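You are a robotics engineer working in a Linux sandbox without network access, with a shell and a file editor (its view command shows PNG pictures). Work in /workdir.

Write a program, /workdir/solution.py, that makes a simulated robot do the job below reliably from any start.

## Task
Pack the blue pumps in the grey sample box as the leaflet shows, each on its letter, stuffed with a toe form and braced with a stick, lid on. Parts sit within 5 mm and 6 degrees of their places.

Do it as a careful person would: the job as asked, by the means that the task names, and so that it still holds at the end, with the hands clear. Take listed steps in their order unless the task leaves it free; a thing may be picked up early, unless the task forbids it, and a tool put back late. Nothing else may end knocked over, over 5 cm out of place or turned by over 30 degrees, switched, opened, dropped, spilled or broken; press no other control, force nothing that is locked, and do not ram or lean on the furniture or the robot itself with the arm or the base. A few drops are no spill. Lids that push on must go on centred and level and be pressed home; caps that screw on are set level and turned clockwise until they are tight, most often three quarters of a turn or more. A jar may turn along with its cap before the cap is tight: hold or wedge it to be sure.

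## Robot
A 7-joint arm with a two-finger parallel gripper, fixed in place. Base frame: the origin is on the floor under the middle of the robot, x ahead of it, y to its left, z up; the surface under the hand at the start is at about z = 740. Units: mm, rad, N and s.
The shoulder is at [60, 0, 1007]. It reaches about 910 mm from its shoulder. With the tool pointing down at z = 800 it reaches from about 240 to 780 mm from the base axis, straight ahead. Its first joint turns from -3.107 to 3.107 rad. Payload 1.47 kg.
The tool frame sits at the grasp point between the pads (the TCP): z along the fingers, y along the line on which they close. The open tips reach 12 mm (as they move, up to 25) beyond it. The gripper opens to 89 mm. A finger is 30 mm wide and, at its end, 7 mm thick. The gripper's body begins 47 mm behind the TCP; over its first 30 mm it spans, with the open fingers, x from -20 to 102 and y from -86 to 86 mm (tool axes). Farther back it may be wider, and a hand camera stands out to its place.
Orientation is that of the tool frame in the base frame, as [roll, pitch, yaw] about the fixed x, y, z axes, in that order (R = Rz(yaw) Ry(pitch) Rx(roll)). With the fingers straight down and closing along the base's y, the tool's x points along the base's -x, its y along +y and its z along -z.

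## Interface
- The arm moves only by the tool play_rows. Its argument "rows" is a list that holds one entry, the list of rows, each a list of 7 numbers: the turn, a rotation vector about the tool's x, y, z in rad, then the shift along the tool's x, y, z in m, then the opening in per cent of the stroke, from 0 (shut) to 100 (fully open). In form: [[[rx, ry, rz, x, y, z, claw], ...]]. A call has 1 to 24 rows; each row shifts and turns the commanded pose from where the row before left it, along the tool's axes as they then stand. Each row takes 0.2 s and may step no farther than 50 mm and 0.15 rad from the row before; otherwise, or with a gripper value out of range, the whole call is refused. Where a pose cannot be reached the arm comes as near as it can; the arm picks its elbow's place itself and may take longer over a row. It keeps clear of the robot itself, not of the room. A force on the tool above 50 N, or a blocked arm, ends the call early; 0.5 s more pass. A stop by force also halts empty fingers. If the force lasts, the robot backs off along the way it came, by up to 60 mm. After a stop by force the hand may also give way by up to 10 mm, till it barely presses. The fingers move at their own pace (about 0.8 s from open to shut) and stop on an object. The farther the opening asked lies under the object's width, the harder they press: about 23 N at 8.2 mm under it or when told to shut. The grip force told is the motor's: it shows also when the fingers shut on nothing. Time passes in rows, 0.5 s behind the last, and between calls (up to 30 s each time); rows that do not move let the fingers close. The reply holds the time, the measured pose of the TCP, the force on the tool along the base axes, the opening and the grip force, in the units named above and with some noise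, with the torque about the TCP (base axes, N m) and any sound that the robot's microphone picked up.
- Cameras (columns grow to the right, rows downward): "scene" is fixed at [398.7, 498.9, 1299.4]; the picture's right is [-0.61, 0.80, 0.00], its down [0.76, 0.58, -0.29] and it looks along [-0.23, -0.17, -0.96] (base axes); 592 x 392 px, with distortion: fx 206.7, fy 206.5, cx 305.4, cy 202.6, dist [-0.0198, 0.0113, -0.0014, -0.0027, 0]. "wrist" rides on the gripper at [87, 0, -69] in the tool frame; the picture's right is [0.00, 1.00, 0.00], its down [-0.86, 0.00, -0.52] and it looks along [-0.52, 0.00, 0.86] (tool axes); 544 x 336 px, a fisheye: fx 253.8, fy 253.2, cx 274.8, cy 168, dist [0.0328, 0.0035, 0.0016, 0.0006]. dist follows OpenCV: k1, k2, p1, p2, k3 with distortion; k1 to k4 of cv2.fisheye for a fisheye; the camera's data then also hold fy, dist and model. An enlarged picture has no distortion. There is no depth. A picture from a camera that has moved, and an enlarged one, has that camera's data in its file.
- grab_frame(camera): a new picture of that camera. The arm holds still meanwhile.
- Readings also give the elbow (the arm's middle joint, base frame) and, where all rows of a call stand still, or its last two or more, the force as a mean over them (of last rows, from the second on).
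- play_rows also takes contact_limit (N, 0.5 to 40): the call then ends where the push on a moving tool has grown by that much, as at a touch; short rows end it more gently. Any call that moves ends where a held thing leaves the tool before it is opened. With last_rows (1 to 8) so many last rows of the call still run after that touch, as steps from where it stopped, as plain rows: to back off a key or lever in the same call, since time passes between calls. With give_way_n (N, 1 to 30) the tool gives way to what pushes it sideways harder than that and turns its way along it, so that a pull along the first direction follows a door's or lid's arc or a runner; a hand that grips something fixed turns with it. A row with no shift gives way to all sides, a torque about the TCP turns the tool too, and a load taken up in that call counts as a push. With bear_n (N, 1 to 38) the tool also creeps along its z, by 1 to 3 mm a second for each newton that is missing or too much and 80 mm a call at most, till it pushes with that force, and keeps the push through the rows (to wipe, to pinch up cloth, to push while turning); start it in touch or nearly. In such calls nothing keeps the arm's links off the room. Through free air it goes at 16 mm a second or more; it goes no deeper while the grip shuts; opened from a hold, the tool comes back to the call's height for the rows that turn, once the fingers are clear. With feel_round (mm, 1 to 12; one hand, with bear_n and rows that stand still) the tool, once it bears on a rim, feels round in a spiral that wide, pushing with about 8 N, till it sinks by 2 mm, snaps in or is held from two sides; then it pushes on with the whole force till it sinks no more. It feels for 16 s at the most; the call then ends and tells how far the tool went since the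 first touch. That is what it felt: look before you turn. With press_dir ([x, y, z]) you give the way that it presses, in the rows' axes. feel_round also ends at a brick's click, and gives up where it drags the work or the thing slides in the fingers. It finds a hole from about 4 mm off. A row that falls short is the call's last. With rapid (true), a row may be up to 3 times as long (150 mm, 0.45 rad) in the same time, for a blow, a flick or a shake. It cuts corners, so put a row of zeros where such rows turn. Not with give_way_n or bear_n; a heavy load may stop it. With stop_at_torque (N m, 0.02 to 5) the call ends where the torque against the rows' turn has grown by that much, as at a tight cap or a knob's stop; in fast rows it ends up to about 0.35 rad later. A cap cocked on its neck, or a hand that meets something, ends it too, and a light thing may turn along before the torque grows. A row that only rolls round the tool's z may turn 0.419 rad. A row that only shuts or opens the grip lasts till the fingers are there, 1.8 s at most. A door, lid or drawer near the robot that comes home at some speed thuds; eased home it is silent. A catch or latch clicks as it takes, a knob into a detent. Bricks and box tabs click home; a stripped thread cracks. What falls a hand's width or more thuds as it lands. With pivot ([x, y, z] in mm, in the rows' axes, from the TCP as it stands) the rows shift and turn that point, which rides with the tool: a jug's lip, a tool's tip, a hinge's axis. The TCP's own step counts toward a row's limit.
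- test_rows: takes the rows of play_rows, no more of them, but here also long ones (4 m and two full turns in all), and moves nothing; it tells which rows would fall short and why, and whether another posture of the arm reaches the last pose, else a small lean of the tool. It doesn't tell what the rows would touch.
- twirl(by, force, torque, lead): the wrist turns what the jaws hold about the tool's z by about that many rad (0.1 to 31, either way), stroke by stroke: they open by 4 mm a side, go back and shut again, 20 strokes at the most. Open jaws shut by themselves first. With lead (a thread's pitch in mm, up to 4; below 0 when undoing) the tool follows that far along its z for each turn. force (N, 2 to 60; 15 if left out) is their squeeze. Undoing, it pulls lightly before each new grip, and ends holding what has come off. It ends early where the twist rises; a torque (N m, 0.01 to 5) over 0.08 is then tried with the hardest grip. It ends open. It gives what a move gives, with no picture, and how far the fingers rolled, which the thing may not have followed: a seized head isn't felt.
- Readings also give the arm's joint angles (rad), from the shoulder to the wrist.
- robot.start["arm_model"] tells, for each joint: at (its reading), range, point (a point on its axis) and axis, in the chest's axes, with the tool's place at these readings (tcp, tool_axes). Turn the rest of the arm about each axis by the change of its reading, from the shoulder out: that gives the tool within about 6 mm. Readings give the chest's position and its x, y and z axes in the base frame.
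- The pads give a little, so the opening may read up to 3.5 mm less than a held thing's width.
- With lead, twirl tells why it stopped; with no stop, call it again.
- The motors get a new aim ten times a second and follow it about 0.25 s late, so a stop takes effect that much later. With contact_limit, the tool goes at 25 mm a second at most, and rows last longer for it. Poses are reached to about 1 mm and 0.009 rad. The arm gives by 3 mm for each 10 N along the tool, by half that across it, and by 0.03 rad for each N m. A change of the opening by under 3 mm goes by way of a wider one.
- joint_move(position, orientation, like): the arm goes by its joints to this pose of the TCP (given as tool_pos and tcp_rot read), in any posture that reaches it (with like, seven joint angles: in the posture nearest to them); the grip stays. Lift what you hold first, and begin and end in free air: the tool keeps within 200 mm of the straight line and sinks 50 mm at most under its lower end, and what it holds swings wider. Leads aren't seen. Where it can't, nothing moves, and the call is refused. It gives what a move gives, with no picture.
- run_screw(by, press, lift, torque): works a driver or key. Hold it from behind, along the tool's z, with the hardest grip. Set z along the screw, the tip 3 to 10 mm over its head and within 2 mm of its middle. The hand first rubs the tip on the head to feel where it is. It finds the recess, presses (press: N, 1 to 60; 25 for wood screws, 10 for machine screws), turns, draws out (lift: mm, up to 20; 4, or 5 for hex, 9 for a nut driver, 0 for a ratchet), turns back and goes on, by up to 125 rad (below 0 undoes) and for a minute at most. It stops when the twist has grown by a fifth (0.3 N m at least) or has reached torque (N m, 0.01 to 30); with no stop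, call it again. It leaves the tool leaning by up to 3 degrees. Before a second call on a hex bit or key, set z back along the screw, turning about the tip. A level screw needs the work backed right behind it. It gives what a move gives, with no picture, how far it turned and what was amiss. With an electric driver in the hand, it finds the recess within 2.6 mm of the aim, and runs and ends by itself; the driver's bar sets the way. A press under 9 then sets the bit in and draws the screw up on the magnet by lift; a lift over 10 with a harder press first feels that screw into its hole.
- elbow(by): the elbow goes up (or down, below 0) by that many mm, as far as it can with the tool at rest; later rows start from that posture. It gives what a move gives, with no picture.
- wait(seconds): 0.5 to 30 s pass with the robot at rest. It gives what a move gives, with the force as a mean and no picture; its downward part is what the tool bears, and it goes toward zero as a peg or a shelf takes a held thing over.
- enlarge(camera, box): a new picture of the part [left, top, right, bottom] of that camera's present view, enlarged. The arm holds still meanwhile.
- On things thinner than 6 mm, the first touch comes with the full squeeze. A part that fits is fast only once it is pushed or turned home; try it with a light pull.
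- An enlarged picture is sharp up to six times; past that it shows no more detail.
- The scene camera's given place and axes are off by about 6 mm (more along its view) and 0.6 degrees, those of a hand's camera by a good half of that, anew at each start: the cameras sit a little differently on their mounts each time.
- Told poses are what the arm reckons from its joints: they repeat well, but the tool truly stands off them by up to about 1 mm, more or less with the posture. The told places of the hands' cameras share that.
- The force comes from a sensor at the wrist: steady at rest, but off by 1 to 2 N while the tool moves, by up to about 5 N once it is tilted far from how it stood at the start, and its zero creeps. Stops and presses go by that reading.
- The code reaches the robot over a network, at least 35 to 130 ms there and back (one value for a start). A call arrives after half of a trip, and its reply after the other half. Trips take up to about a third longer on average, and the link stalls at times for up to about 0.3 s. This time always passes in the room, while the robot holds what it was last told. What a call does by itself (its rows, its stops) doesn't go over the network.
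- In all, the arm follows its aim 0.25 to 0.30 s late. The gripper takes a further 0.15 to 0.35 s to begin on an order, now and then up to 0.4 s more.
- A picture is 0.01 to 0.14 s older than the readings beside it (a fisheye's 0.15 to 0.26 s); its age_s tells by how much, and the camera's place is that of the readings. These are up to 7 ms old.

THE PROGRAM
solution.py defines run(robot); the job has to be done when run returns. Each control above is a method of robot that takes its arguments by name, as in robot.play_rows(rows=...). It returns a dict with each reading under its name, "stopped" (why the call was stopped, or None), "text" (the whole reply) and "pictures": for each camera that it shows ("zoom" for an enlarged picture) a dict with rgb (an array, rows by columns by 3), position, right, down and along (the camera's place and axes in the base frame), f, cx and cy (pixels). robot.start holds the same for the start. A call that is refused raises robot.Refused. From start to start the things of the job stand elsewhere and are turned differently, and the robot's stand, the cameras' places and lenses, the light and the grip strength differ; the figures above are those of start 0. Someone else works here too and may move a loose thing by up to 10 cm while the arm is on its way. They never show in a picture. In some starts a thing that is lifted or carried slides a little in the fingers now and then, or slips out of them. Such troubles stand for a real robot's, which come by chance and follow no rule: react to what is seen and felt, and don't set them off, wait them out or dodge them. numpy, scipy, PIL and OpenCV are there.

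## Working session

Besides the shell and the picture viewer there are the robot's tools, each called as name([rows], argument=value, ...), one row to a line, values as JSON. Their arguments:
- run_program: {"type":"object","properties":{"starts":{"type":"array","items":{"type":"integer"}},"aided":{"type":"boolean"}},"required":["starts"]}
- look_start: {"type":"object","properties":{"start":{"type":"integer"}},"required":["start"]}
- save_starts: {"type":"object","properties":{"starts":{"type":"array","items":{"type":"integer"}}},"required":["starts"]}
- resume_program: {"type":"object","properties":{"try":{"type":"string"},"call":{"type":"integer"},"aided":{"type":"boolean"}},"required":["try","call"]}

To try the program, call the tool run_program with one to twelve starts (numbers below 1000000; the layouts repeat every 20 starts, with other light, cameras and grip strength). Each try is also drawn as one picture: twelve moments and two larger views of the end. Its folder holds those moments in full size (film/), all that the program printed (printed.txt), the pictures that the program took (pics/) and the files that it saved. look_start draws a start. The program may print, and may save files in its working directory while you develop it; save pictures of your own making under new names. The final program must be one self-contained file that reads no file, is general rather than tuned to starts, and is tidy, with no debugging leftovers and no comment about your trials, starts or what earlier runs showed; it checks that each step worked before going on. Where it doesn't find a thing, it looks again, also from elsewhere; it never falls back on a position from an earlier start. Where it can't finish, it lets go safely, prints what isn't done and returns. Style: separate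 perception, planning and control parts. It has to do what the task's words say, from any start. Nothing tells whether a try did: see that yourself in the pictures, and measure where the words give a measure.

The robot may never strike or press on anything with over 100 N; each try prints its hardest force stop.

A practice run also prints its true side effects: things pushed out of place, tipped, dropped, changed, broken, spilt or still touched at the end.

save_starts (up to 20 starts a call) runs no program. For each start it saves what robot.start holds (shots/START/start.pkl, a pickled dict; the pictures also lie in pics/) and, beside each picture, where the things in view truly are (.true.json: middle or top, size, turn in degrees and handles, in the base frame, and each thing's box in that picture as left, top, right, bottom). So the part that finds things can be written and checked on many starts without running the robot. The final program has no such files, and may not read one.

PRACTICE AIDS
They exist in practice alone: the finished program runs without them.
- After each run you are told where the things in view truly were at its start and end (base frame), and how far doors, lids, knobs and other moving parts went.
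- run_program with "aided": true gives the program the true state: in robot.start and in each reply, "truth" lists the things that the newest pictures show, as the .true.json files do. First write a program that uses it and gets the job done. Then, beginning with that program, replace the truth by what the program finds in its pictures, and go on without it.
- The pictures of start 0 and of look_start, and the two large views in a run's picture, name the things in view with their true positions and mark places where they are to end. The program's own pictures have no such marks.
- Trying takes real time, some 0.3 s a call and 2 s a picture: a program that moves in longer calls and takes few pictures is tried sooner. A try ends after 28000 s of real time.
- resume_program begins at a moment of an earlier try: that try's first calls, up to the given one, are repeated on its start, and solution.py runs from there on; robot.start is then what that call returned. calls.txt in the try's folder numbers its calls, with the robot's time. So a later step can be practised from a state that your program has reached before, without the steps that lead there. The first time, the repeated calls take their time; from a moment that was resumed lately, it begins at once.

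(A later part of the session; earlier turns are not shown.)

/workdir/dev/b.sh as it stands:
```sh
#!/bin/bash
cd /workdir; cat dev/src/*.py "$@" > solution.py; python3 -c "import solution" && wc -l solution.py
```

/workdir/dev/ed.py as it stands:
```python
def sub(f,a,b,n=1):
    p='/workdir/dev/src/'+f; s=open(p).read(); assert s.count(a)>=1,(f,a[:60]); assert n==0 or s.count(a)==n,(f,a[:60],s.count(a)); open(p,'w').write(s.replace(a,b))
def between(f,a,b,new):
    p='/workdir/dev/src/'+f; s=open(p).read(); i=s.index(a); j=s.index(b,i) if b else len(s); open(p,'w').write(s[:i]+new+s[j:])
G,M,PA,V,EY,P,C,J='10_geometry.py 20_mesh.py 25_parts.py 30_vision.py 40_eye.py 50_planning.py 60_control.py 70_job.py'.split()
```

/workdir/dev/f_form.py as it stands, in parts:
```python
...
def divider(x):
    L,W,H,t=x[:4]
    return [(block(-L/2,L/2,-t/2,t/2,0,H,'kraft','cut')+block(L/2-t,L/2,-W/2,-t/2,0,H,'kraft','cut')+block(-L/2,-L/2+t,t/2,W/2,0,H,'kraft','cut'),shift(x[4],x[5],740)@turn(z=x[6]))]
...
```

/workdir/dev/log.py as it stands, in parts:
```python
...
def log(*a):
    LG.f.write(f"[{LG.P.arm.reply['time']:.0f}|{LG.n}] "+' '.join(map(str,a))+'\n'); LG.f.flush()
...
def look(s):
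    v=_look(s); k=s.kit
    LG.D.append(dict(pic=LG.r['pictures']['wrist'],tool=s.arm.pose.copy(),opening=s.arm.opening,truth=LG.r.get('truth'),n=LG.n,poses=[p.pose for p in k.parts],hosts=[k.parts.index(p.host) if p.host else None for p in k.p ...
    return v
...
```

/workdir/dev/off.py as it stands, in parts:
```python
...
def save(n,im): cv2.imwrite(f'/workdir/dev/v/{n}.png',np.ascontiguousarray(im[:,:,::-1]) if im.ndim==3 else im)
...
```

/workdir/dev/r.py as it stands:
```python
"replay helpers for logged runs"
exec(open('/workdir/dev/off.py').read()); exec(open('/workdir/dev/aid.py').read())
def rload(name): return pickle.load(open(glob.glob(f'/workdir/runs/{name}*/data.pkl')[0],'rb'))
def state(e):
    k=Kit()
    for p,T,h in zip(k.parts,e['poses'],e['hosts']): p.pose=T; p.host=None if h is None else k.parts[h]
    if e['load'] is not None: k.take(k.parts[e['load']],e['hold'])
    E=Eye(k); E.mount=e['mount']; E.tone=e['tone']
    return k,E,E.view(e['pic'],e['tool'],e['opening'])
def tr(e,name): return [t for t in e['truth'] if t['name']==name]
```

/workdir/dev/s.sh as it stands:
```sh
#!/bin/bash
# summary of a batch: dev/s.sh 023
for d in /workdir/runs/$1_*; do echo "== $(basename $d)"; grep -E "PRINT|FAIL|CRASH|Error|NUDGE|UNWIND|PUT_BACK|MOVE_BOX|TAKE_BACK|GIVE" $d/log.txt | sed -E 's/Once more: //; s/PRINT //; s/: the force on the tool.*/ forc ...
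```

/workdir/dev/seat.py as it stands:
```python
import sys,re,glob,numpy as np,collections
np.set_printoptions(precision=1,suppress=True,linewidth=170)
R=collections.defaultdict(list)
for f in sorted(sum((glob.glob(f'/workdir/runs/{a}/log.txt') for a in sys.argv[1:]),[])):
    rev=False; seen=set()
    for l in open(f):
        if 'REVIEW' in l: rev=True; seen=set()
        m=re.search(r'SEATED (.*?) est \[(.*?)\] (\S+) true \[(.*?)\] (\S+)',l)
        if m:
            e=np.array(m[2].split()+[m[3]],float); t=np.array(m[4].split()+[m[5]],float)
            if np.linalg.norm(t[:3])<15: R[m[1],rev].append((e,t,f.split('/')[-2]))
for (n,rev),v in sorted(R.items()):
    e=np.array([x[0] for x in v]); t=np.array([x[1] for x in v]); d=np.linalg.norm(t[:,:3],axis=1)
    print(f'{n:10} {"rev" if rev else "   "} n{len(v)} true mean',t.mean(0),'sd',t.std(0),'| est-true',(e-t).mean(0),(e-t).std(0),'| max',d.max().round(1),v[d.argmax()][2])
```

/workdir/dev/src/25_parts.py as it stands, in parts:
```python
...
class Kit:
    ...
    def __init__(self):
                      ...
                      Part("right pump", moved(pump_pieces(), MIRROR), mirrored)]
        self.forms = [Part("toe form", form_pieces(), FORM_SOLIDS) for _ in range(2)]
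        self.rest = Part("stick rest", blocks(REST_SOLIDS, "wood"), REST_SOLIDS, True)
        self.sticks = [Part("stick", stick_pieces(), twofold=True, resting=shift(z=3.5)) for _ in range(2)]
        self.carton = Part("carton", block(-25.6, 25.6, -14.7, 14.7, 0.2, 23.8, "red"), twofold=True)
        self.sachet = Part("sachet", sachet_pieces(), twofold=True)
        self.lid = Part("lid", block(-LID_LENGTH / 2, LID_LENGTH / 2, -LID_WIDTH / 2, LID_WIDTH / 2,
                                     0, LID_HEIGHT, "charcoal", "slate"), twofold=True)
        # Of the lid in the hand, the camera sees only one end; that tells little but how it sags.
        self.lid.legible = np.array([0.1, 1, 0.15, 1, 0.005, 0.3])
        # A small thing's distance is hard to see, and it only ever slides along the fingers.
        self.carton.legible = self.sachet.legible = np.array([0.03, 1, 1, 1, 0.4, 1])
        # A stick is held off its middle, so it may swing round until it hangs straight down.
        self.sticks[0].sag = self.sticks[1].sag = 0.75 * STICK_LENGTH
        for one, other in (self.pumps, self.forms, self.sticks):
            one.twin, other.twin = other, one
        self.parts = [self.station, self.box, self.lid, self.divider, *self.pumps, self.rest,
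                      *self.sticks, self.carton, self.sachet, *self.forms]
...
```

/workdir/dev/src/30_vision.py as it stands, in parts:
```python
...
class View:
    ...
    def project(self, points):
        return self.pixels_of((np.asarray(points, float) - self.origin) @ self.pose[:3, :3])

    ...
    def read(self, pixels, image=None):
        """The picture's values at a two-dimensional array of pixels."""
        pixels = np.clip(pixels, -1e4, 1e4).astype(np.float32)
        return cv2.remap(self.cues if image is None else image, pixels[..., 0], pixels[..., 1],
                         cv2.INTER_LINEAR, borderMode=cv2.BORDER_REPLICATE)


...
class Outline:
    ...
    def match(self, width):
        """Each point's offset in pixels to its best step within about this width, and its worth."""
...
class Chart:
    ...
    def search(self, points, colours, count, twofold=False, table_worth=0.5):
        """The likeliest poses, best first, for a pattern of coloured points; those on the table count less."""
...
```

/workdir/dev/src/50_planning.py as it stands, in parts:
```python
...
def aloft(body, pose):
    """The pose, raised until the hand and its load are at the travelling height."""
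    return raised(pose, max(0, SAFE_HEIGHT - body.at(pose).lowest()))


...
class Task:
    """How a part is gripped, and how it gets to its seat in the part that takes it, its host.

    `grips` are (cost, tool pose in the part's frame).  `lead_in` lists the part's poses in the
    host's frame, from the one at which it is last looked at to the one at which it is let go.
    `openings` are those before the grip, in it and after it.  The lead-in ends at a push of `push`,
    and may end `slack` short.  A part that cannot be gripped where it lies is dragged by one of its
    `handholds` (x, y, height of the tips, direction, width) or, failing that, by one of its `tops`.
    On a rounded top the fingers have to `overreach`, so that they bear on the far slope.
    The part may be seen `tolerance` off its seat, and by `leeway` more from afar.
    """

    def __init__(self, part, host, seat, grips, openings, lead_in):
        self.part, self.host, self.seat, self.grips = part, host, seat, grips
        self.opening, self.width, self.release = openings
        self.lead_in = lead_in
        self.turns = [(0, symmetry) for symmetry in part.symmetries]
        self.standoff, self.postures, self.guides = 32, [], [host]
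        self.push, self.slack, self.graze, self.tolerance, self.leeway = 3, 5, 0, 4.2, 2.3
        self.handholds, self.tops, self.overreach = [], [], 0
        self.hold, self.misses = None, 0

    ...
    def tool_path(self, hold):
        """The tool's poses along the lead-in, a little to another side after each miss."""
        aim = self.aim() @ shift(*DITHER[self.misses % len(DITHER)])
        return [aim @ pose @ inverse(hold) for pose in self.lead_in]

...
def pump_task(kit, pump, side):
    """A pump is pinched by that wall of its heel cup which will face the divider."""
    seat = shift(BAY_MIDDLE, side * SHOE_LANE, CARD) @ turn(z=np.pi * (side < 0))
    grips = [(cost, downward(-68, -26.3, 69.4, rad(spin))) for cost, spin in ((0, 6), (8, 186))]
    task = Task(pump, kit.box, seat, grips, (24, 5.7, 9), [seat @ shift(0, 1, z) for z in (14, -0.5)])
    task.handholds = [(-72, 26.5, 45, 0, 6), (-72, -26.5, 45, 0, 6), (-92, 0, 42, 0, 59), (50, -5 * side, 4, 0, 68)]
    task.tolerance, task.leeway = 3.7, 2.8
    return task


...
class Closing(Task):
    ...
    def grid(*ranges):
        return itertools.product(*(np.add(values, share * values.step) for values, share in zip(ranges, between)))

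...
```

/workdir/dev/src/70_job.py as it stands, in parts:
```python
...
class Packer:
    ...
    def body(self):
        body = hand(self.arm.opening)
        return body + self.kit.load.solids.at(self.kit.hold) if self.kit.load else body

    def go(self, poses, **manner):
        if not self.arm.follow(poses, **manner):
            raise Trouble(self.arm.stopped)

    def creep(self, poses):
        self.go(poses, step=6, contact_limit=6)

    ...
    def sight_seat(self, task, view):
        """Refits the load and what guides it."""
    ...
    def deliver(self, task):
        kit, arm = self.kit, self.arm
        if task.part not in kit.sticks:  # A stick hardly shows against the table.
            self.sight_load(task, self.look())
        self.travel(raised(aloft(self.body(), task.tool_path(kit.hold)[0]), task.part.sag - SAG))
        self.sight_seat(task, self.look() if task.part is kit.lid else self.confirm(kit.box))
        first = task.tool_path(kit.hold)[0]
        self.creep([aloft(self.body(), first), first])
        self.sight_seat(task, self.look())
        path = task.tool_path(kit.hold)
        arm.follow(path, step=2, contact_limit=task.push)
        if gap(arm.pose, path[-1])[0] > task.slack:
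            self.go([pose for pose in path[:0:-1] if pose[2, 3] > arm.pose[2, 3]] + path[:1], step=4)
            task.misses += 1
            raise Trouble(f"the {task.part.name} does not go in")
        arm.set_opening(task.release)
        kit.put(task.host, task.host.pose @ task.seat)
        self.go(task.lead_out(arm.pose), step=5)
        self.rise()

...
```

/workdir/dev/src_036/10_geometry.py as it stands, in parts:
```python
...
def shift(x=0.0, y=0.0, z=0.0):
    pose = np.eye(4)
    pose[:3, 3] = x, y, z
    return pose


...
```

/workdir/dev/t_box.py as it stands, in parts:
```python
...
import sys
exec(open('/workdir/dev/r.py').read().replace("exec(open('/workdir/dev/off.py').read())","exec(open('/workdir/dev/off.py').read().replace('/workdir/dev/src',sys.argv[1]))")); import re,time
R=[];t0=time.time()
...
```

```bash
cd /workdir && cat > /tmp/e.py <<'E'
exec(open('dev/ed.py').read())
sub(PA,'''        # Of the lid in the hand, the camera sees only one end; that tells little but how it sags.
        self.lid.legible = np.array([0.1, 1, 0.15, 1, 0.005, 0.3])''','''        # Of the lid in the hand, the camera sees only one end, which does not tell how it points.
        self.lid.legible = np.array([0.1, 1, 0.15, 0.03, 0.005, 0.3])''')
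sub(P,'''    host's frame, from the one at which it is last looked at to the one at which it is let go.
''','''    host's frame; it is looked at in the one numbered `last_look`, and let go in the last one.
''')
sub(P,'''        self.lead_in = lead_in
''','''        self.lead_in, self.last_look = lead_in, 0
''')
sub(P,'''    """A pump is pinched by that wall of its heel cup which will face the divider."""''','''    """A pump is pinched by that wall of its heel cup which will face the divider.

    It comes down in the middle of its lane, so that its widest part passes the box's rim and the divider.
    """''')
sub(P,'''    task = Task(pump, kit.box, seat, grips, (24, 5.7, 9), [seat @ shift(0, 1, z) for z in (14, -0.5)])
''','''    lead_in = [seat @ shift(0, y, z) for y, z in ((4 * side, 62), (1, 14), (1, -0.5))]
    task = Task(pump, kit.box, seat, grips, (24, 5.7, 9), lead_in)
''')
sub(P,'''    task.tolerance, task.leeway = 3.7, 2.8
''','''    task.last_look, task.tolerance, task.leeway = 1, 3.7, 2.8
''')
sub(J,'''        first = task.tool_path(kit.hold)[0]
        self.creep([aloft(self.body(), first), first])
        self.sight_seat(task, self.look())
        path = task.tool_path(kit.hold)
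''','''        path = task.tool_path(kit.hold)
        self.creep([aloft(self.body(), path[0]), *path[:task.last_look + 1]])
        self.sight_seat(task, self.look())
        path = task.tool_path(kit.hold)[task.last_look:]
''')
E
python3 /tmp/e.py && dev/b.sh dev/log.py && cat dev/src/60_control.py
```

```text
2312 solution.py
# ======================================================================================
# Control
# ======================================================================================


class Arm:
    """Moves the tool through poses and keeps the latest readings."""

    def __init__(self, robot):
        self.robot = robot
        self.claw = 100.0
        self._note(robot.start)

    def _note(self, reply):
        self.pose = shift(*reply["tool_pos"])
        self.pose[:3, :3] = Rotation.from_euler("xyz", reply["tcp_rot"]).as_matrix()
        self.force = np.array(reply["ft_force"], float)
        self.opening = float(np.clip(reply["gripper_width"], 0, FULL_OPENING))
        self.joints = np.array(reply["joint angles"], float)
        self.stopped = reply["stopped"]
        self.reply = reply

    def _rows(self, poses, step):
        rows, here = [], self.pose
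        for pose in poses:
            distance, angle = gap(here, pose)
            count = int(np.ceil(max(distance / step, angle / min(0.145, step / 100)) - 0.02))
            for there in [blend(here, pose, (k + 1) / count) for k in range(count)]:
                between = inverse(here) @ there
                rows.append([*rotation_vector(between), *between[:3, 3] / 1000, self.claw])
                here = there
        return rows

    def _move(self, control, **arguments):
        try:
            self._note(control(**arguments))
        except self.robot.Refused as refusal:
            raise Trouble(f"a move was refused ({refusal})") from None

    def _play(self, rows, **options):
        self._move(self.robot.play_rows, rows=[np.array(rows, float).tolist()], **options)

    def follow(self, poses, step=48.0, **options):
        """Goes through the poses in rows of at most `step` mm; tells whether nothing stopped it."""
        rows = self._rows(poses, step)
        for part in np.array_split(rows + [[0] * 6 + [self.claw]], len(rows) // 24 + 1) if rows else ():
            self._play(part, **options)
            if self.stopped:
                return False
        distance, angle = gap(self.pose, poses[-1])
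        if distance > 7 or angle > 0.06:
            raise Trouble("the arm falls short")
        return True

    def wipe(self, goal, force):
        """Builds up a downward push on what the tool touches, keeps it on the way to the goal, and draws back."""
        rows = [[0] * 6 + [self.claw]] * 6 + self._rows([goal], max(6, gap(self.pose, goal)[0] / 17))
        self._play(rows, bear_n=force, press_dir=(-self.pose[2, :3]).tolist())
        self._play(self._rows([self.pose @ shift(z=-35)], 7))

    def set_opening(self, opening):
        claw = float(np.clip(100 * opening / FULL_OPENING, 0, 100))
        if claw != self.claw:
            self.claw = claw
            self._play([[0] * 6 + [claw]] * 2)

    def picture(self):
        return self.robot.grab_frame(camera="wrist")["pictures"]["wrist"]

    def raise_elbow(self):
        """Brings the elbow back up if it has drifted to one side."""
        if abs(self.joints[2]) > 0.6:
            self._move(self.robot.elbow, by=300)

    def wound_up(self):
        """Whether the first and the third joint have turned far against each other."""
        return abs(self.joints[2]) > rad(80)

    def pose_at(self, joints):
        """Where the tool is, roughly, at these joint angles."""
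        model = self.robot.start["arm_model"]
        pose, tool = shift(z=SHOULDER[2]), shift(*model["tcp"])
        tool[:3, :3] = Rotation.from_matrix(np.transpose(model["tool_axes"])).as_matrix()
        for angle, at, point, axis in zip(joints, model["at"], model["point"], model["axis"]):
            pose = pose @ about(point, turn(*unit(axis) * (angle - at)))
        return pose @ tool

    def swing(self, goal, posture):
        """Goes to a pose by the joints, into the posture nearest to this one."""
        angles = Rotation.from_matrix(goal[:3, :3]).as_euler("xyz")
        self._move(self.robot.joint_move, position=goal[:3, 3].tolist(), orientation=angles.tolist(),
                   like=posture.tolist())
```

run_program(starts=[161,173,180,181,182,183,184,185,186,187,188,189], aided=true)

```text
start 161: the program ran to its end; ended at 721 s after 342 calls; force stops 0; side effects: none; picture: runs/055_start161/film.png
truly, at the start (base frame, mm): sample box middle [522.0, -7.0, 787.0], turned -90.0 degrees; sample box lid middle [501.0, 333.0, 756.0], turned 3.0 degrees; box divider middle [360.0, 45.0, 775.0], turned -93.0 degrees; left blue pump middle [468.0, -314.0, 781.0], turned 180.0 degrees; pulp toe form middle [559.0, -215.0, 755.0], turned -179.0 degrees; shoe stick middle [634.0, -359.0, 759.0], turned -166.0 degrees; right blue pump middle [364.0, -326.0, 781.0], turned 177.0 degrees; pulp toe form middle [556.0, -334.0, 755.0], turned -180.0 degrees; shoe stick middle [675.0, -349.0, 759.0], turned -166.0 degrees; drying sachet middle [547.0, -405.0, 748.0], turned -89.0 degrees; heel tip carton middle [736.0, 248.0, 752.0], turned -162.0 degrees; leaflet middle [722.0, 0.0, 963.0], turned -90.0 degrees
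truly, at the end (base frame, mm): sample box middle [522.0, -7.0, 787.0], turned -90.0 degrees; sample box lid middle [521.0, -9.0, 820.0], turned -90.0 degrees; leaflet middle [722.0, 0.0, 963.0], turned -90.0 degrees; stick rest middle [655.0, -354.0, 750.0], turned -76.0 degrees
truly, parts that move: pink shoebox right inner wall turns from 90 (shut) to 0 (open) degrees: 0 at the start, 0 to 0 on the way, 0 at the end; pink shoebox right wall top turns from 90 (shut) to 0 (open) degrees: 0 at the start, 0 to 0 on the way, 0 at the end; pink shoebox right outer wall turns from 90 (shut) to 0 (open) degrees: -0 at the start, -0 to -0 on the way, -0 at the end

start 173: the program ran to its end; ended at 693 s after 322 calls; force stops 0; side effects: none; picture: runs/055_start173/film.png
truly, at the start (base frame, mm): sample box middle [364.0, 359.0, 787.0], turned -49.0 degrees; sample box lid middle [120.0, 587.0, 756.0], turned 37.0 degrees; box divider middle [208.0, 290.0, 775.0], turned -43.0 degrees; left blue pump middle [553.0, 109.0, 781.0], turned -135.0 degrees; pulp toe form middle [559.0, 227.0, 755.0], turned -135.0 degrees; shoe stick middle [641.0, 233.0, 759.0], turned -137.0 degrees; right blue pump middle [469.0, 29.0, 781.0], turned -134.0 degrees; pulp toe form middle [635.0, 147.0, 755.0], turned -136.0 degrees; shoe stick middle [672.0, 262.0, 759.0], turned -137.0 degrees; drying sachet middle [695.0, 94.0, 748.0], turned -52.0 degrees; heel tip carton middle [321.0, 718.0, 752.0], turned -126.0 degrees
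truly, at the end (base frame, mm): sample box middle [364.0, 360.0, 787.0], turned -49.0 degrees; sample box lid middle [363.0, 360.0, 820.0], turned -49.0 degrees; leaflet middle [510.0, 510.0, 963.0], turned -45.0 degrees; stick rest middle [656.0, 247.0, 750.0], turned -47.0 degrees
truly, parts that move: pink shoebox right inner wall turns from 90 (shut) to 0 (open) degrees: 0 at the start, 0 to 0 on the way, 0 at the end; pink shoebox right wall top turns from 90 (shut) to 0 (open) degrees: 0 at the start, 0 to 0 on the way, 0 at the end

start 180: the program ran to its end; ended at 836 s after 383 calls; force stops 0; side effects: none; picture: runs/055_start180/film.png
truly, at the start (base frame, mm): sample box middle [365.0, 390.0, 787.0], turned -45.0 degrees; sample box lid middle [126.0, 577.0, 756.0], turned 44.0 degrees; box divider middle [252.0, 272.0, 775.0], turned -44.0 degrees; left blue pump middle [553.0, 119.0, 781.0], turned -136.0 degrees; pulp toe form middle [548.0, 238.0, 755.0], turned -130.0 degrees; shoe stick middle [721.0, 229.0, 759.0], turned -96.0 degrees; right blue pump middle [487.0, 27.0, 781.0], turned -131.0 degrees; pulp toe form middle [630.0, 157.0, 755.0], turned -135.0 degrees; shoe stick middle [726.0, 271.0, 759.0], turned -96.0 degrees; drying sachet middle [700.0, 94.0, 748.0], turned -37.0 degrees; heel tip carton middle [300.0, 748.0, 752.0], turned -111.0 degrees
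truly, at the end (base frame, mm): sample box middle [365.0, 391.0, 787.0], turned -45.0 degrees; sample box lid middle [365.0, 391.0, 820.0], turned -45.0 degrees; leaflet middle [510.0, 510.0, 963.0], turned -45.0 degrees; stick rest middle [724.0, 250.0, 750.0], turned -6.0 degrees
truly, parts that move: pink shoebox right inner wall turns from 90 (shut) to 0 (open) degrees: 0 at the start, 0 to 0 on the way, 0 at the end; pink shoebox right wall top turns from 90 (shut) to 0 (open) degrees: 0 at the start, 0 to 0 on the way, 0 at the end

start 181: the program ran to its end; ended at 695 s after 329 calls; force stops 0; side effects: none; picture: runs/055_start181/film.png
truly, at the start (base frame, mm): sample box middle [522.0, -7.0, 787.0], turned -90.0 degrees; sample box lid middle [501.0, 333.0, 756.0], turned 3.0 degrees; box divider middle [360.0, 45.0, 775.0], turned -93.0 degrees; left blue pump middle [468.0, -314.0, 781.0], turned -180.0 degrees; shoe stick middle [635.0, -359.0, 759.0], turned -166.0 degrees; right blue pump middle [364.0, -326.0, 781.0], turned 177.0 degrees; pulp toe form middle [556.0, -334.0, 755.0], turned -180.0 degrees; shoe stick middle [675.0, -349.0, 759.0], turned -166.0 degrees; drying sachet middle [547.0, -405.0, 748.0], turned -89.0 degrees; heel tip carton middle [736.0, 248.0, 752.0], turned -162.0 degrees; leaflet middle [722.0, 0.0, 963.0], turned -90.0 degrees
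truly, at the end (base frame, mm): sample box middle [522.0, -3.0, 787.0], turned -90.0 degrees; sample box lid middle [522.0, -1.0, 820.0], turned -90.0 degrees; leaflet middle [722.0, 0.0, 963.0], turned -90.0 degrees; stick rest middle [656.0, -353.0, 750.0], turned -76.0 degrees
truly, parts that move: pink shoebox right inner wall turns from 90 (shut) to 0 (open) degrees: 0 at the start, 0 to 0 on the way, 0 at the end; pink shoebox right wall top turns from 90 (shut) to 0 (open) degrees: 0 at the start, 0 to 0 on the way, 0 at the end; pink shoebox right outer wall turns from 90 (shut) to 0 (open) degrees: -0 at the start, -0 to -0 on the way, -0 at the end

start 182: the program ran to its end; ended at 771 s after 363 calls; force stops 0; side effects: none; picture: runs/055_start182/film.png
truly, at the start (base frame, mm): sample box middle [520.0, 17.0, 787.0], turned -84.0 degrees; sample box lid middle [496.0, 322.0, 756.0], turned -7.0 degrees; box divider middle [355.0, 35.0, 775.0], turned -93.0 degrees; left blue pump middle [470.0, -320.0, 781.0], turned 178.0 degrees; pulp toe form middle [584.0, -228.0, 755.0], turned 168.0 degrees; shoe stick middle [674.0, -299.0, 759.0], turned 165.0 degrees; right blue pump middle [362.0, -311.0, 781.0], turned 179.0 degrees; pulp toe form middle [577.0, -315.0, 755.0], turned 167.0 degrees; shoe stick middle [714.0, -310.0, 759.0], turned 165.0 degrees; drying sachet middle [564.0, -408.0, 748.0], turned -76.0 degrees; leaflet middle [722.0, 0.0, 963.0], turned -90.0 degrees; stick rest middle [694.0, -305.0, 750.0], turned -105.0 degrees
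truly, at the end (base frame, mm): sample box middle [521.0, 18.0, 787.0], turned -84.0 degrees; sample box lid middle [520.0, 18.0, 820.0], turned -84.0 degrees; leaflet middle [722.0, 0.0, 963.0], turned -90.0 degrees; stick rest middle [694.0, -305.0, 750.0], turned -105.0 degrees
truly, parts that move: pink shoebox right inner wall turns from 90 (shut) to 0 (open) degrees: 0 at the start, 0 to 0 on the way, 0 at the end; pink shoebox right wall top turns from 90 (shut) to 0 (open) degrees: 0 at the start, 0 to 0 on the way, 0 at the end; pink shoebox right outer wall turns from 90 (shut) to 0 (open) degrees: -0 at the start, -0 to -0 on the way, -0 at the end

start 183: the program ran to its end; ended at 709 s after 322 calls; force stops 0; side effects: none; picture: runs/055_start183/film.png
truly, at the start (base frame, mm): sample box middle [524.0, 9.0, 787.0], turned -86.0 degrees; sample box lid middle [510.0, 288.0, 756.0], turned 1.0 degrees; box divider middle [355.0, 30.0, 775.0], turned -88.0 degrees; left blue pump middle [470.0, -307.0, 781.0], turned 179.0 degrees; pulp toe form middle [571.0, -218.0, 755.0], turned 167.0 degrees; shoe stick middle [662.0, -293.0, 759.0], turned 169.0 degrees; right blue pump middle [368.0, -325.0, 781.0], turned -179.0 degrees; pulp toe form middle [558.0, -347.0, 755.0], turned 169.0 degrees; shoe stick middle [703.0, -301.0, 759.0], turned 169.0 degrees; drying sachet middle [557.0, -421.0, 748.0], turned -83.0 degrees; heel tip carton middle [741.0, 250.0, 752.0], turned -163.0 degrees
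truly, at the end (base frame, mm): sample box middle [524.0, 10.0, 787.0], turned -86.0 degrees; sample box lid middle [524.0, 10.0, 820.0], turned -86.0 degrees; leaflet middle [722.0, 0.0, 963.0], turned -90.0 degrees; stick rest middle [682.0, -297.0, 750.0], turned -101.0 degrees
truly, parts that move: pink shoebox right inner wall turns from 90 (shut) to 0 (open) degrees: 0 at the start, 0 to 0 on the way, 0 at the end; pink shoebox right wall top turns from 90 (shut) to 0 (open) degrees: 0 at the start, 0 to 0 on the way, 0 at the end; pink shoebox right outer wall turns from 90 (shut) to 0 (open) degrees: -0 at the start, -0 to -0 on the way, -0 at the end

start 184: the program ran to its end; ended at 722 s after 337 calls; force stops 0; side effects: none; picture: runs/055_start184/film.png
truly, at the start (base frame, mm): sample box middle [336.0, 393.0, 787.0], turned -52.0 degrees; sample box lid middle [112.0, 579.0, 756.0], turned 45.0 degrees; box divider middle [239.0, 251.0, 775.0], turned -45.0 degrees; left blue pump middle [558.0, 108.0, 781.0], turned -135.0 degrees; pulp toe form middle [569.0, 226.0, 755.0], turned -140.0 degrees; shoe stick middle [661.0, 238.0, 759.0], turned -129.0 degrees; right blue pump middle [474.0, 46.0, 781.0], turned -142.0 degrees; pulp toe form middle [655.0, 142.0, 755.0], turned -139.0 degrees; shoe stick middle [687.0, 271.0, 759.0], turned -129.0 degrees; drying sachet middle [715.0, 108.0, 748.0], turned -54.0 degrees; heel tip carton middle [291.0, 752.0, 752.0], turned -145.0 degrees; leaflet middle [510.0, 511.0, 963.0], turned -45.0 degrees
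truly, at the end (base frame, mm): sample box middle [337.0, 393.0, 787.0], turned -38.0 degrees; sample box lid middle [336.0, 394.0, 820.0], turned -38.0 degrees; leaflet middle [510.0, 511.0, 963.0], turned -45.0 degrees; stick rest middle [674.0, 254.0, 750.0], turned -39.0 degrees
truly, parts that move: pink shoebox right inner wall turns from 90 (shut) to 0 (open) degrees: 0 at the start, 0 to 0 on the way, 0 at the end; pink shoebox right wall top turns from 90 (shut) to 0 (open) degrees: 0 at the start, 0 to 0 on the way, 0 at the end; pink shoebox right outer wall turns from 90 (shut) to 0 (open) degrees: -0 at the start, -0 to -0 on the way, -0 at the end

start 185: the program ran to its end; ended at 727 s after 343 calls; force stops 0; side effects: none; picture: runs/055_start185/film.png
truly, at the start (base frame, mm): sample box middle [336.0, 394.0, 787.0], turned -50.0 degrees; sample box lid middle [124.0, 598.0, 756.0], turned 42.0 degrees; box divider middle [262.0, 244.0, 775.0], turned -46.0 degrees; left blue pump middle [553.0, 109.0, 781.0], turned -135.0 degrees; pulp toe form middle [540.0, 254.0, 755.0], turned -145.0 degrees; shoe stick middle [669.0, 262.0, 759.0], turned -147.0 degrees; right blue pump middle [490.0, 46.0, 781.0], turned -135.0 degrees; pulp toe form middle [611.0, 194.0, 755.0], turned -114.0 degrees; shoe stick middle [705.0, 285.0, 759.0], turned -147.0 degrees; drying sachet middle [720.0, 126.0, 748.0], turned -39.0 degrees; heel tip carton middle [291.0, 744.0, 752.0], turned -118.0 degrees; leaflet middle [510.0, 510.0, 963.0], turned -45.0 degrees
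truly, at the end (base frame, mm): sample box lid middle [324.0, 386.0, 820.0], turned -41.0 degrees; leaflet middle [510.0, 510.0, 963.0], turned -45.0 degrees; stick rest middle [687.0, 274.0, 750.0], turned -57.0 degrees
truly, parts that move: pink shoebox right inner wall turns from 90 (shut) to 0 (open) degrees: 0 at the start, 0 to 0 on the way, 0 at the end; pink shoebox right wall top turns from 90 (shut) to 0 (open) degrees: 0 at the start, 0 to 0 on the way, 0 at the end

start 186: the program ran to its end; ended at 724 s after 335 calls; force stops 0; side effects: none; picture: runs/055_start186/film.png
truly, at the start (base frame, mm): sample box middle [520.0, 37.0, 787.0], turned -82.0 degrees; sample box lid middle [501.0, 325.0, 756.0], turned -2.0 degrees; box divider middle [360.0, 0.0, 775.0], turned -90.0 degrees; left blue pump middle [473.0, -296.0, 781.0], turned 179.0 degrees; pulp toe form middle [576.0, -248.0, 755.0], turned 173.0 degrees; shoe stick middle [676.0, -305.0, 759.0], turned 163.0 degrees; right blue pump middle [367.0, -306.0, 781.0], turned -176.0 degrees; pulp toe form middle [576.0, -365.0, 755.0], turned 175.0 degrees; shoe stick middle [717.0, -317.0, 759.0], turned 163.0 degrees; drying sachet middle [566.0, -434.0, 748.0], turned -94.0 degrees; heel tip carton middle [716.0, 249.0, 752.0], turned -165.0 degrees; leaflet middle [722.0, 0.0, 963.0], turned -90.0 degrees
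truly, at the end (base frame, mm): sample box middle [520.0, 37.0, 787.0], turned -82.0 degrees; sample box lid middle [519.0, 39.0, 820.0], turned -82.0 degrees; leaflet middle [722.0, 0.0, 963.0], turned -90.0 degrees; stick rest middle [696.0, -311.0, 750.0], turned -107.0 degrees
truly, parts that move: pink shoebox right inner wall turns from 90 (shut) to 0 (open) degrees: 0 at the start, 0 to 0 on the way, 0 at the end; pink shoebox right wall top turns from 90 (shut) to 0 (open) degrees: 0 at the start, 0 to 0 on the way, 0 at the end; pink shoebox right outer wall turns from 90 (shut) to 0 (open) degrees: -0 at the start, -0 to -0 on the way, -0 at the end

start 187: the program ran to its end; ended at 805 s after 371 calls; force stops 0; side effects: none; picture: runs/055_start187/film.png
truly, at the start (base frame, mm): sample box middle [360.0, 387.0, 787.0], turned -43.0 degrees; sample box lid middle [144.0, 576.0, 756.0], turned 43.0 degrees; box divider middle [247.0, 271.0, 775.0], turned -35.0 degrees; left blue pump middle [553.0, 109.0, 781.0], turned -135.0 degrees; pulp toe form middle [562.0, 276.0, 755.0], turned -138.0 degrees; shoe stick middle [716.0, 206.0, 759.0], turned -109.0 degrees; right blue pump middle [488.0, 25.0, 781.0], turned -134.0 degrees; pulp toe form middle [603.0, 172.0, 755.0], turned -129.0 degrees; shoe stick middle [730.0, 246.0, 759.0], turned -109.0 degrees; drying sachet middle [694.0, 93.0, 748.0], turned -41.0 degrees; heel tip carton middle [327.0, 733.0, 752.0], turned -112.0 degrees; leaflet middle [510.0, 510.0, 963.0], turned -45.0 degrees
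truly, at the end (base frame, mm): sample box middle [360.0, 387.0, 787.0], turned -43.0 degrees; sample box lid middle [358.0, 388.0, 820.0], turned -44.0 degrees; leaflet middle [510.0, 510.0, 963.0], turned -45.0 degrees
truly, parts that move: pink shoebox right inner wall turns from 90 (shut) to 0 (open) degrees: 0 at the start, 0 to 0 on the way, 0 at the end; pink shoebox right wall top turns from 90 (shut) to 0 (open) degrees: 0 at the start, 0 to 0 on the way, 0 at the end

start 188: the program ran to its end; ended at 724 s after 337 calls; force stops 0; side effects: none; picture: runs/055_start188/film.png
truly, at the start (base frame, mm): sample box middle [343.0, 404.0, 787.0], turned -40.0 degrees; sample box lid middle [108.0, 581.0, 756.0], turned 44.0 degrees; box divider middle [254.0, 263.0, 775.0], turned -43.0 degrees; left blue pump middle [558.0, 107.0, 781.0], turned -134.0 degrees; pulp toe form middle [545.0, 266.0, 755.0], turned -146.0 degrees; shoe stick middle [675.0, 263.0, 759.0], turned -149.0 degrees; right blue pump middle [490.0, 46.0, 781.0], turned -135.0 degrees; pulp toe form middle [639.0, 159.0, 755.0], turned -136.0 degrees; shoe stick middle [711.0, 285.0, 759.0], turned -149.0 degrees; drying sachet middle [697.0, 124.0, 748.0], turned -39.0 degrees; heel tip carton middle [331.0, 729.0, 752.0], turned -160.0 degrees; stick rest middle [692.0, 274.0, 750.0], turned -59.0 degrees; leaflet middle [510.0, 510.0, 963.0], turned -45.0 degrees; flannel middle [742.0, -97.0, 757.0], its own corners [[656.0, -161.0, 742.0], [757.0, -135.0, 742.0], [834.0, -45.0, 741.0], [714.0, -35.0, 741.0]], 23% lying open
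truly, at the end (base frame, mm): sample box middle [342.0, 405.0, 787.0], turned -40.0 degrees; sample box lid middle [341.0, 408.0, 820.0], turned -40.0 degrees; leaflet middle [510.0, 510.0, 963.0], turned -45.0 degrees; stick rest middle [693.0, 274.0, 750.0], turned -59.0 degrees
truly, parts that move: pink shoebox right inner wall turns from 90 (shut) to 0 (open) degrees: 0 at the start, 0 to 0 on the way, 0 at the end; pink shoebox right wall top turns from 90 (shut) to 0 (open) degrees: 0 at the start, 0 to 0 on the way, 0 at the end; pink shoebox right outer wall turns from 90 (shut) to 0 (open) degrees: -0 at the start, -0 to -0 on the way, -0 at the end

start 189: the program ran to its end; ended at 772 s after 346 calls; force stops 0; side effects: none; picture: runs/055_start189/film.png
truly, at the start (base frame, mm): sample box middle [531.0, 119.0, 787.0], turned -89.0 degrees; sample box lid middle [496.0, 435.0, 756.0], turned 3.0 degrees; box divider middle [372.0, 77.0, 775.0], turned -91.0 degrees; left blue pump middle [475.0, -209.0, 781.0], turned -179.0 degrees; pulp toe form middle [566.0, -125.0, 755.0], turned 169.0 degrees; shoe stick middle [685.0, -194.0, 759.0], turned -169.0 degrees; right blue pump middle [369.0, -205.0, 781.0], turned -177.0 degrees; pulp toe form middle [560.0, -234.0, 755.0], turned 179.0 degrees; shoe stick middle [726.0, -186.0, 759.0], turned -169.0 degrees; drying sachet middle [579.0, -306.0, 748.0], turned -91.0 degrees; flannel middle [456.0, -493.0, 757.0], its own corners [[350.0, -478.0, 742.0], [440.0, -531.0, 742.0], [558.0, -521.0, 741.0], [480.0, -429.0, 741.0]], 23% lying open
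truly, at the end (base frame, mm): sample box middle [531.0, 119.0, 787.0], turned -89.0 degrees; sample box lid middle [530.0, 120.0, 820.0], turned -89.0 degrees; leaflet middle [722.0, 100.0, 963.0], turned -90.0 degrees; stick rest middle [705.0, -190.0, 750.0], turned -79.0 degrees
truly, parts that move: pink shoebox right inner wall turns from 90 (shut) to 0 (open) degrees: 0 at the start, 0 to 0 on the way, 0 at the end
```

```bash
cd /workdir && dev/s.sh 055 130 14; python3 dev/seat.py '055*' | grep rev | sed -E 's/\| est.*\|/|/'
```

```text
== 055_start161
[648|311] NUDGE_LID 
[684|326] NUDGE_LID 
== 055_start173
[654|306] NUDGE_LID 
== 055_start180
[67|31] stopped in row 6: the held thing left the tool
[566|257] stopped in row 13: the held thing left the tool
[798|367] NUDGE_LID 
== 055_start181
[393|190] #49 still lid FAIL m0.04 n135 c0.63 (26.0,58.6,0.0,0.5|t0/0) fit(27.6,63.4,0.0,-1.2|t0/0)
[393|190] the lid is not under the hand.
[401|193] the lid is not where it was.
[656|312] NUDGE_LID 
== 055_start182
[518|243] UNWIND [-125 -69 146 48 -30 76 97] -> [ 20 4 3 110 0 66 72]
[729|344] NUDGE_LID 
== 055_start183
[446|201] UNWIND [-124 19 168 140 -7 28 5] -> [ 16 4 7 110 -1 66 -87]
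[669|305] NUDGE_LID 
== 055_start184
[403|188] MOVE_BOX 
[418|194] #49 still box FAIL m0.32 n233 c0.26 (-0.7,-0.3,0.0,0.1|t0/0) fit(-0.9,-0.8,0.0,0.2|t0/0)
[682|320] NUDGE_LID 
== 055_start185
[199|98] UNWIND [-80 -8 129 126 9 52 -92] -> [ 26 4 4 110 0 66 -95]
[410|193] MOVE_BOX 
[424|199] #49 still box FAIL m0.32 n240 c0.24 (0.0,-0.3,0.0,0.2|t0/0) fit(-0.4,-0.3,0.0,0.2|t0/0)
[689|327] NUDGE_LID 
== 055_start186
[419|196] #49 still lid FAIL m0.07 n130 c0.75 (-37.8,29.4,0.0,-0.3|t0/0) fit(-37.8,31.8,0.0,-0.2|t0/0)
[419|196] the lid is not under the hand.
[426|199] the lid is not where it was.
[683|318] NUDGE_LID 
== 055_start187
[236|118] #29 refit toe form FAIL m0.37 n95 c0.39 (-1.8,0.2,0.0,-0.2|t0/0) dh [0. 0. 0.] [0. 0. 0.]
[530|243] #58 still carton FAIL m0.00 n105 c0.03 (63.1,-51.5,0.0,-0.7|t0/0) fit(63.1,-52.0,0.0,0.1|t0/0)
[530|243] the carton is not under the hand.
[544|248] the carton is not where it was.
[767|355] NUDGE_LID 
== 055_start188
[332|159] #41 track toe form FAIL m0.30 n86 c0.15 (-0.5,0.2,0.3,-0.5|t0/0) 
[663|310] NUDGE_LID 
[685|320] NUDGE_LID 
== 055_start189
[490|218] #55 still carton FAIL m0.01 n114 c0.04 (-84.8,40.7,0.0,0.6|t0/0) fit(-84.4,38.9,0.0,9.3|t0/0)
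[490|218] the carton is not under the hand.
[496|222] the carton is not where it was.
[732|329] NUDGE_LID 
carton     rev n12 true mean [-0.   0.2  1.2 -1.7] sd [0.7 0.8 0.8 4.6] | max 4.1 055_start180
divider    rev n12 true mean [-0.2  0.6  0.   0. ] sd [0.6 0.7 0.  0. ] | max 2.6 055_start189
left pump  rev n12 true mean [0.  0.9 0.5 0.2] sd [0.5 0.8 0.  0.4] | max 2.3 055_start186
right pump rev n12 true mean [-0.  -0.1  0.5  0.3] sd [1.  1.  0.  0.6] | max 2.5 055_start173
sachet     rev n12 true mean [ 0.4 -0.1  1.  -0.2] sd [0.6 0.8 0.  0.6] | max 2.0 055_start183
stick      rev n24 true mean [ 0.  -0.   0.1  0.1] sd [1.1 0.7 0.6 2.6] | max 3.0 055_start184
toe form   rev n24 true mean [ 0.7  0.  -0.5  0.5] sd [1.  0.9 0.  1. ] | max 2.8 055_start186
```

```bash
cd /workdir && awk -F'[][|]' '$2>520 && $2<735' runs/055_start180/log.txt | cut -c1-170 | grep -v "  q " | grep -E "carton|PRINT|STOP|REVIEW|box"
```

```text
[522|238]   STOP row 2: the held thing left the tool; the comman F [ 0.1 -0.1  0.1] w 23.1
[526|239]   MOVED heel tip carton [-36. -23.  -3.] tilt 0
[538|245]   #60 locat carton OK m0.75 n45 c0.66 (-0.2,1.8,0.0,0.7|t0/0) 
[546|249]   #61 locat carton OK m0.78 n74 c0.69 (-0.1,1.4,0.0,0.5|t0/0) 
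[550|251]   #62 still carton OK m0.85 n104 c0.75 (-0.1,1.4,0.0,0.5|t0/0) fit(-0.2,0.5,0.0,0.4|t0/0)
[561|255] DELIVER carton
[561|256]   #63 refit carton OK m0.81 n92 c0.68 (-0.0,0.8,-1.9,-0.1|t0/0) dh [ 0.3 -0.   2.6] [ 0.2  0.6 -0.1]
[566|257]   SLIDE carton [-94.3   3.3 115.9] at [321. 257.  15.] tilt 90
[566|257]   STOP row 13: the held thing left the tool; the comma F [ 0.2  0.2 -0.9] w 0.0
[566|257] PRINT Once more: stopped in row 13: the held thing left the tool; the commanded pose is now the 
[573|262]   #64 locat carton OK m0.51 n45 c0.67 (2.2,-2.2,-3.0,67.3|t0/90) 
[573|262] FETCH carton
[573|262] DRAG carton
[586|266]   #65 locat carton OK m0.43 n73 c0.75 (-5.0,-2.7,-3.0,67.4|t0/90) 
[590|268]   #66 still carton OK m0.41 n95 c0.78 (-5.0,-2.7,-3.0,67.4|t0/90) fit(-4.5,-2.4,-3.0,67.6|t0/90)
[598|271]   MOVED heel tip carton [-35.  59.   0.] tilt 90
[611|277]   #67 locat carton OK m0.52 n51 c0.62 (-2.3,0.2,-3.0,76.6|t0/90) 
[616|281]   #68 locat carton OK m0.44 n80 c0.78 (-3.1,0.1,-3.0,77.2|t0/90) 
[620|283]   #69 still carton OK m0.61 n110 c0.89 (-3.1,0.1,-3.0,77.2|t0/90) fit(-3.3,0.2,-3.0,77.2|t0/90)
[631|287] DELIVER carton
[631|288]   #70 refit carton OK m0.75 n113 c0.81 (-0.0,2.4,-0.8,-18.0|t0/90) dh [ 0.   1.1 -1.2] [-0.2  0.1 -0.1]
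[647|293]   #71 locat box OK m0.58 n153 c0.64 (-0.1,-0.6,0.0,-0.2|t0/0) 
[647|293]   #71 refit carton OK m0.71 n117 c0.83 (-1.2,1.3,-0.9,54.9|t0/90) dh [ 0.  -1.6  0. ] [0. 0. 0.]
[647|293]   #71 track box OK m0.65 n207 c0.66 (-0.3,-0.4,0.0,-0.3|t0/0) 
[651|295]   #72 refit carton OK m0.77 n55 c0.70 (-1.6,-0.1,-0.5,80.9|t1/90) dh [ 0.4  0.3 -0.5] [-0.4  1.1 -0.5]
[651|295]   #72 track box OK m0.60 n162 c0.81 (0.0,0.0,0.0,-0.5|t0/0) 
[654|296]   STOP row 11: the force on the tool changed by as muc F [0.4 0.  0.2] w 51.1
[659|300]   #73 track carton OK m0.61 n50 c0.74 (0.7,2.1,-3.4,5.9|t0/90) 
[659|300] SEATED carton est [1.8 1.8 0.6] -0.6 true [-0.3 -0.6  4. ] -7.0
[697|316]   #77 locat box OK m0.57 n127 c0.71 (0.0,-0.3,0.0,-0.2|t0/0) 
[697|316]   #77 track box OK m0.62 n181 c0.76 (0.0,-0.1,0.0,-0.2|t0/0) 
[700|318]   #78 track box OK m0.58 n140 c0.65 (-0.2,-0.0,0.0,-0.2|t0/0) 
[708|323] REVIEW 
[724|330]   #81 locat box OK m0.53 n259 c0.60 (-0.1,-0.7,0.0,-0.2|t0/0) 
[724|330]   #81 track box OK m0.47 n310 c0.58 (-0.5,-0.1,0.0,-0.2|t0/0) 
[724|330]   #81 track carton OK m0.59 n30 c0.78 (-0.0,-3.7,-2.6,18.8|t1/90) 
[724|330] SEATED carton est [-0.7 -4.4  1.4] 2.0 true [-0.3 -0.6  4. ] -17.0
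```

```bash
cd /workdir && cat > /tmp/a.py <<'E'
import glob,re,os
seen=set()
for d in sorted(glob.glob('runs/0[3-9]*_*')):
    if not os.path.exists(d+'/log.txt'): continue
    L=open(d+'/log.txt').read().split('\n'); last=''
    for i,l in enumerate(L):
        m=re.match(r'\[\d+\|\d+\] (FETCH|DELIVER|DRAG|MOVE_BOX|PUT_BACK|TAKE_BACK) ?(.*)',l)
        if m: last=m[1][:3]+' '+m[2]
        if 'STOP' in l and 'held thing left' in l and not last.startswith('DRA'):
            sl=[x for x in L[i-2:i] if 'SLIDE' in x]
            nx=[x for x in L[i:i+14] if re.search(r'(locat|find_) '+last[4:],x) and 'OK' in x]
            key=(d[14:],last)
            if key in seen: continue
            seen.add(key)
            print(d[5:8],d[14:],last,'|',re.sub(r'.*SLIDE \D*','',sl[-1])[:70] if sl else '', '|',re.search(r'\|t.*\)',nx[0])[0] if nx else '')
E
python3 /tmp/a.py | sed -E 's/  +/ /g' | sort -k4,5
```

```text
051 145 DEL carton | 16.7 3.8 124.4] at [376. 329. 12.] tilt 0 | |t0/0)
055 180 DEL carton | 94.3 3.3 115.9] at [321. 257. 15.] tilt 90 | |t0/90)
031 79 FET divider | 1.1 3.5 53.2] at [ 59. -31. 35.] tilt 0 | |t0/0)
036 89 FET divider | 0.3 0.6 103.7] at [ 73. -22. 35.] tilt 0 | |t0/0)
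042 114 FET divider | 0.6 0.9 85.9] at [69. 19. 35.] tilt 0 | |t0/0)
051 142 FET divider | 3.6 0.8 51.2] at [56. 38. 35.] tilt 0 | |t0/0)
053 161 FET divider | 3. -0.7 41.1] at [62. 50. 35.] tilt 0 | |t0/0)
054 178 FET divider | 4.3 -0.6 61.6] at [60. 30. 35.] tilt 0 | |t0/0)
055 180 DEL divider | 8.9 -0.1 137.9] at [73. 23. 35.] tilt 0 | |t0/0)
039 100 FET left pump | 0.8 -2.6 103.4] at [ 177. -308. 41.] tilt 0 | |t0/0)
042 104 FET left pump | 12.8 -1.7 52.7] at [ 172. -306. 41.] tilt 0 | |t0/0)
042 113 FET left pump | 2.4 -6.6 111.7] at [ 173. -310. 41.] tilt 0 | |t0/0)
042 114 FET left pump | 4.2 -21. 110.1] at [ 189. -307. 41.] tilt 0 | |t0/0)
049 118 FET left pump | 46.1 6. 107.6] at [ 157. -268. 41.] tilt 0 | |t0/0)
049 125 FET left pump | 31.6 1.5 83.1] at [ 163. -280. 41.] tilt 0 | |t0/0)
050 135 FET left pump | 10.8 -0.9 48.2] at [ 168. -299. 41.] tilt 0 | |t0/0)
051 131 DEL left pump | 3.9 14.1 9. ] at [ 159. -306. 41.] tilt 0 | |t0/0)
051 141 FET left pump | 20.9 -0.1 68.5] at [ 165. -292. 41.] tilt 0 | |t0/0)
051 145 DEL left pump | 8.5 -1. 172.4] at [ 169. -306. 41.] tilt 0 | |t0/0)
052 151 DEL left pump | 44.7 30.2 137.4] at [ 131. -271. 41.] tilt 0 | |t0/0)
053 161 FET left pump | 17.9 -14.7 66.2] at [ 181. -291. 41.] tilt 0 | |t0/0)
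054 178 DEL left pump | 51.1 43.6 163. ] at [ 173. -306. 41.] tilt 0 | |t0/0)
030 73 DEL lid | | 
030 74 DEL lid | | 
031 79 DEL lid | | 
032 76 DEL lid | | |t10/10)
036 86 DEL lid | | 
036 94 DEL lid | | 
041 101 DEL lid | | 
042 106 DEL lid | | 
042 111 DEL lid | | 
042 113 DEL lid | | 
050 126 DEL lid | | 
050 128 DEL lid | | 
050 133 DEL lid | | 
050 135 DEL lid | | 
052 148 DEL lid | | 
052 153 DEL lid | | 
052 155 DEL lid | | 
053 159 DEL lid | | 
053 160 DEL lid | | 
053 161 DEL lid | | |t10/11)
053 167 DEL lid | | 
055 180 DEL lid | | 
055 182 DEL lid | | 
036 90 DEL right pump | 0.2 -14.9 111.8] at [ 91. -302. 41.] tilt 0 | |t0/0)
050 128 FET right pump | 10.4 -6.4 48. ] at [ 85. -302. 41.] tilt 0 | |t0/0)
051 137 FET right pump | 12. 5.3 50.4] at [ 63. -286. 41.] tilt 0 | |t0/0)
031 79 DEL sachet | 22.1 60.2 109.9] at [ 242. -296. 8.] tilt 0 | |t0/0)
053 161 DEL sachet | 35.7 3.3 139.7] at [ 180. -200. 8.] tilt 180 | |t0/180)
054 163 DEL sachet | 40. 31.7 139.9] at [ 228. -204. 8.] tilt 0 | |t0/0)
054 174 DEL sachet | 9.3 54.7 137.9] at [ 248. -295. 8.] tilt 0 | |t0/0)
031 78 DEL stick | 112. 21.5 108.8] at [ 288. -223. 4.] tilt 173 | |t0/173)
049 124 DEL stick | 17.8 0. 138.2] at [ 265. -339. 4.] tilt 11 | |t0/11)
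051 139 DEL toe form | 1.9 39.2 143.7] at [ 240. -210. 15.] tilt 0 | |t0/0)
051 145 DEL toe form | 3.1 -0.4 138.8] at [ 269. -291. 15.] tilt 0 | |t0/0)
054 163 FET toe form | 0.6 -0.3 4.2] at [ 272. -219. 15.] tilt 0 | |t0/0)
```

```bash
cd /workdir && export OMP_NUM_THREADS=1 OPENBLAS_NUM_THREADS=1 && sed -n 110,150p dev/src/25_parts.py && cat > /tmp/a.py <<'E'
exec(open('/workdir/dev/r.py').read())
ims=[]
def crop(e,name,h=40):
    k,E,v=state(e); t=tr(e,name)
    if not t: return
    c=v.project(np.array([t[0]['centre']],float))[0]
    im=cv2.getRectSubPix(v.rgb.astype(np.uint8),(2*h,2*h),tuple(map(float,c))); im=cv2.resize(im,(240,240),interpolation=cv2.INTER_CUBIC)
    cv2.putText(im,str(t[0]['tilt']),(3,15),0,.5,(255,255,0)); ims.append(im)
D=rload('055_start180')
for i in (61,62,65,66,68,69): crop(D[i],'heel tip carton')
D=rload('053_start161'); n=0
for i,e in enumerate(D):
    t=tr(e,'drying sachet')
    if t and i>55 and n<14 and np.linalg.norm(e['tool'][:3,3]-t[0]['centre'])<260: crop(e,'drying sachet',45); n+=1; print(i,t[0]['tilt'],end='; ')
save('a',grid(ims[:18],6))
E
python3 /tmp/a.py
```

```text
def form_pieces():
    """The toe form, nose toward +x, with the fork at its back."""
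    across, up, _ = arch(11, 0.9)
    sections = zip(np.linspace(-11.2, 31.5, 5), (24.3, 24.2, 21.5, 17, 10.1), (25, 23.7, 19.7, 14.9, 9.2))
    rings = [np.c_[np.full(11, x), w * across, h * up] for x, w, h in sections]
    pieces = tube(rings[::-1], "pulp", "shade") + block(-30, -11.2, -5, 5, 12.5, 16, "shade", "lining")
    for side in (1, -1):
        pieces += block(-30, -10, *sorted((side * 5, side * 9)), 12.5, 30.5, "shade", "pulp")
    return pieces


STICK_LENGTH = 150.0


def stick_pieces(length=STICK_LENGTH):
    cos, sin = ring(12)
    return tube([np.c_[np.full(12, x), 3.5 * cos, 3.5 * sin] for x in (-length / 2, length / 2)], "cane")


def sachet_pieces():
    def outline(inset, z):
        x, y = 25 - inset, 15 - inset
        half = np.array([(x, y - 3, z), (x - 3, y, z), (3 - x, y, z), (-x, y - 3, z)])
        return np.concatenate([half, half * (-1, -1, 1)])

    rings = [outline(2.5, 0), outline(0, 4), outline(0, 13), outline(2.5, 16)]
    band = [[(x, y, z) for y, z in ((-14.6, 13.7), (-12.5, 16.1), (12.5, 16.1), (14.6, 13.7))] for x in (-7, 7)]
    return tube(rings, "white") + sheet(band, "band")


REST_SOLIDS = [(-85.5, 85.5, -38, 38, 0, 3.6), (45, 55, -38, 38, 3.6, 15), (-55, -45, -38, 38, 3.6, 15)]
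NOTCHES = [shift(0, y, 19) for y in (22, -22)]

# The work place's frame: origin on the table's front edge, in its middle, x toward the wall.
TABLE_DEPTH, TABLE_SIDE = 498.5, 466.0
SHELF = (349.2, TABLE_DEPTH, -225, 225, 69, 80)
LEAFLET = shift(351.5, 0, 80) @ turn(y=np.arctan2(145, 287))


def station_pieces():
    def slab(y0, y1, colour):
64 0; 65 0; 66 0; 67 180; 70 180; 75 180; 76 180; 78 180; 79 180; 80 180; 81 178; 82 179; 83 180; 84 180; 
```

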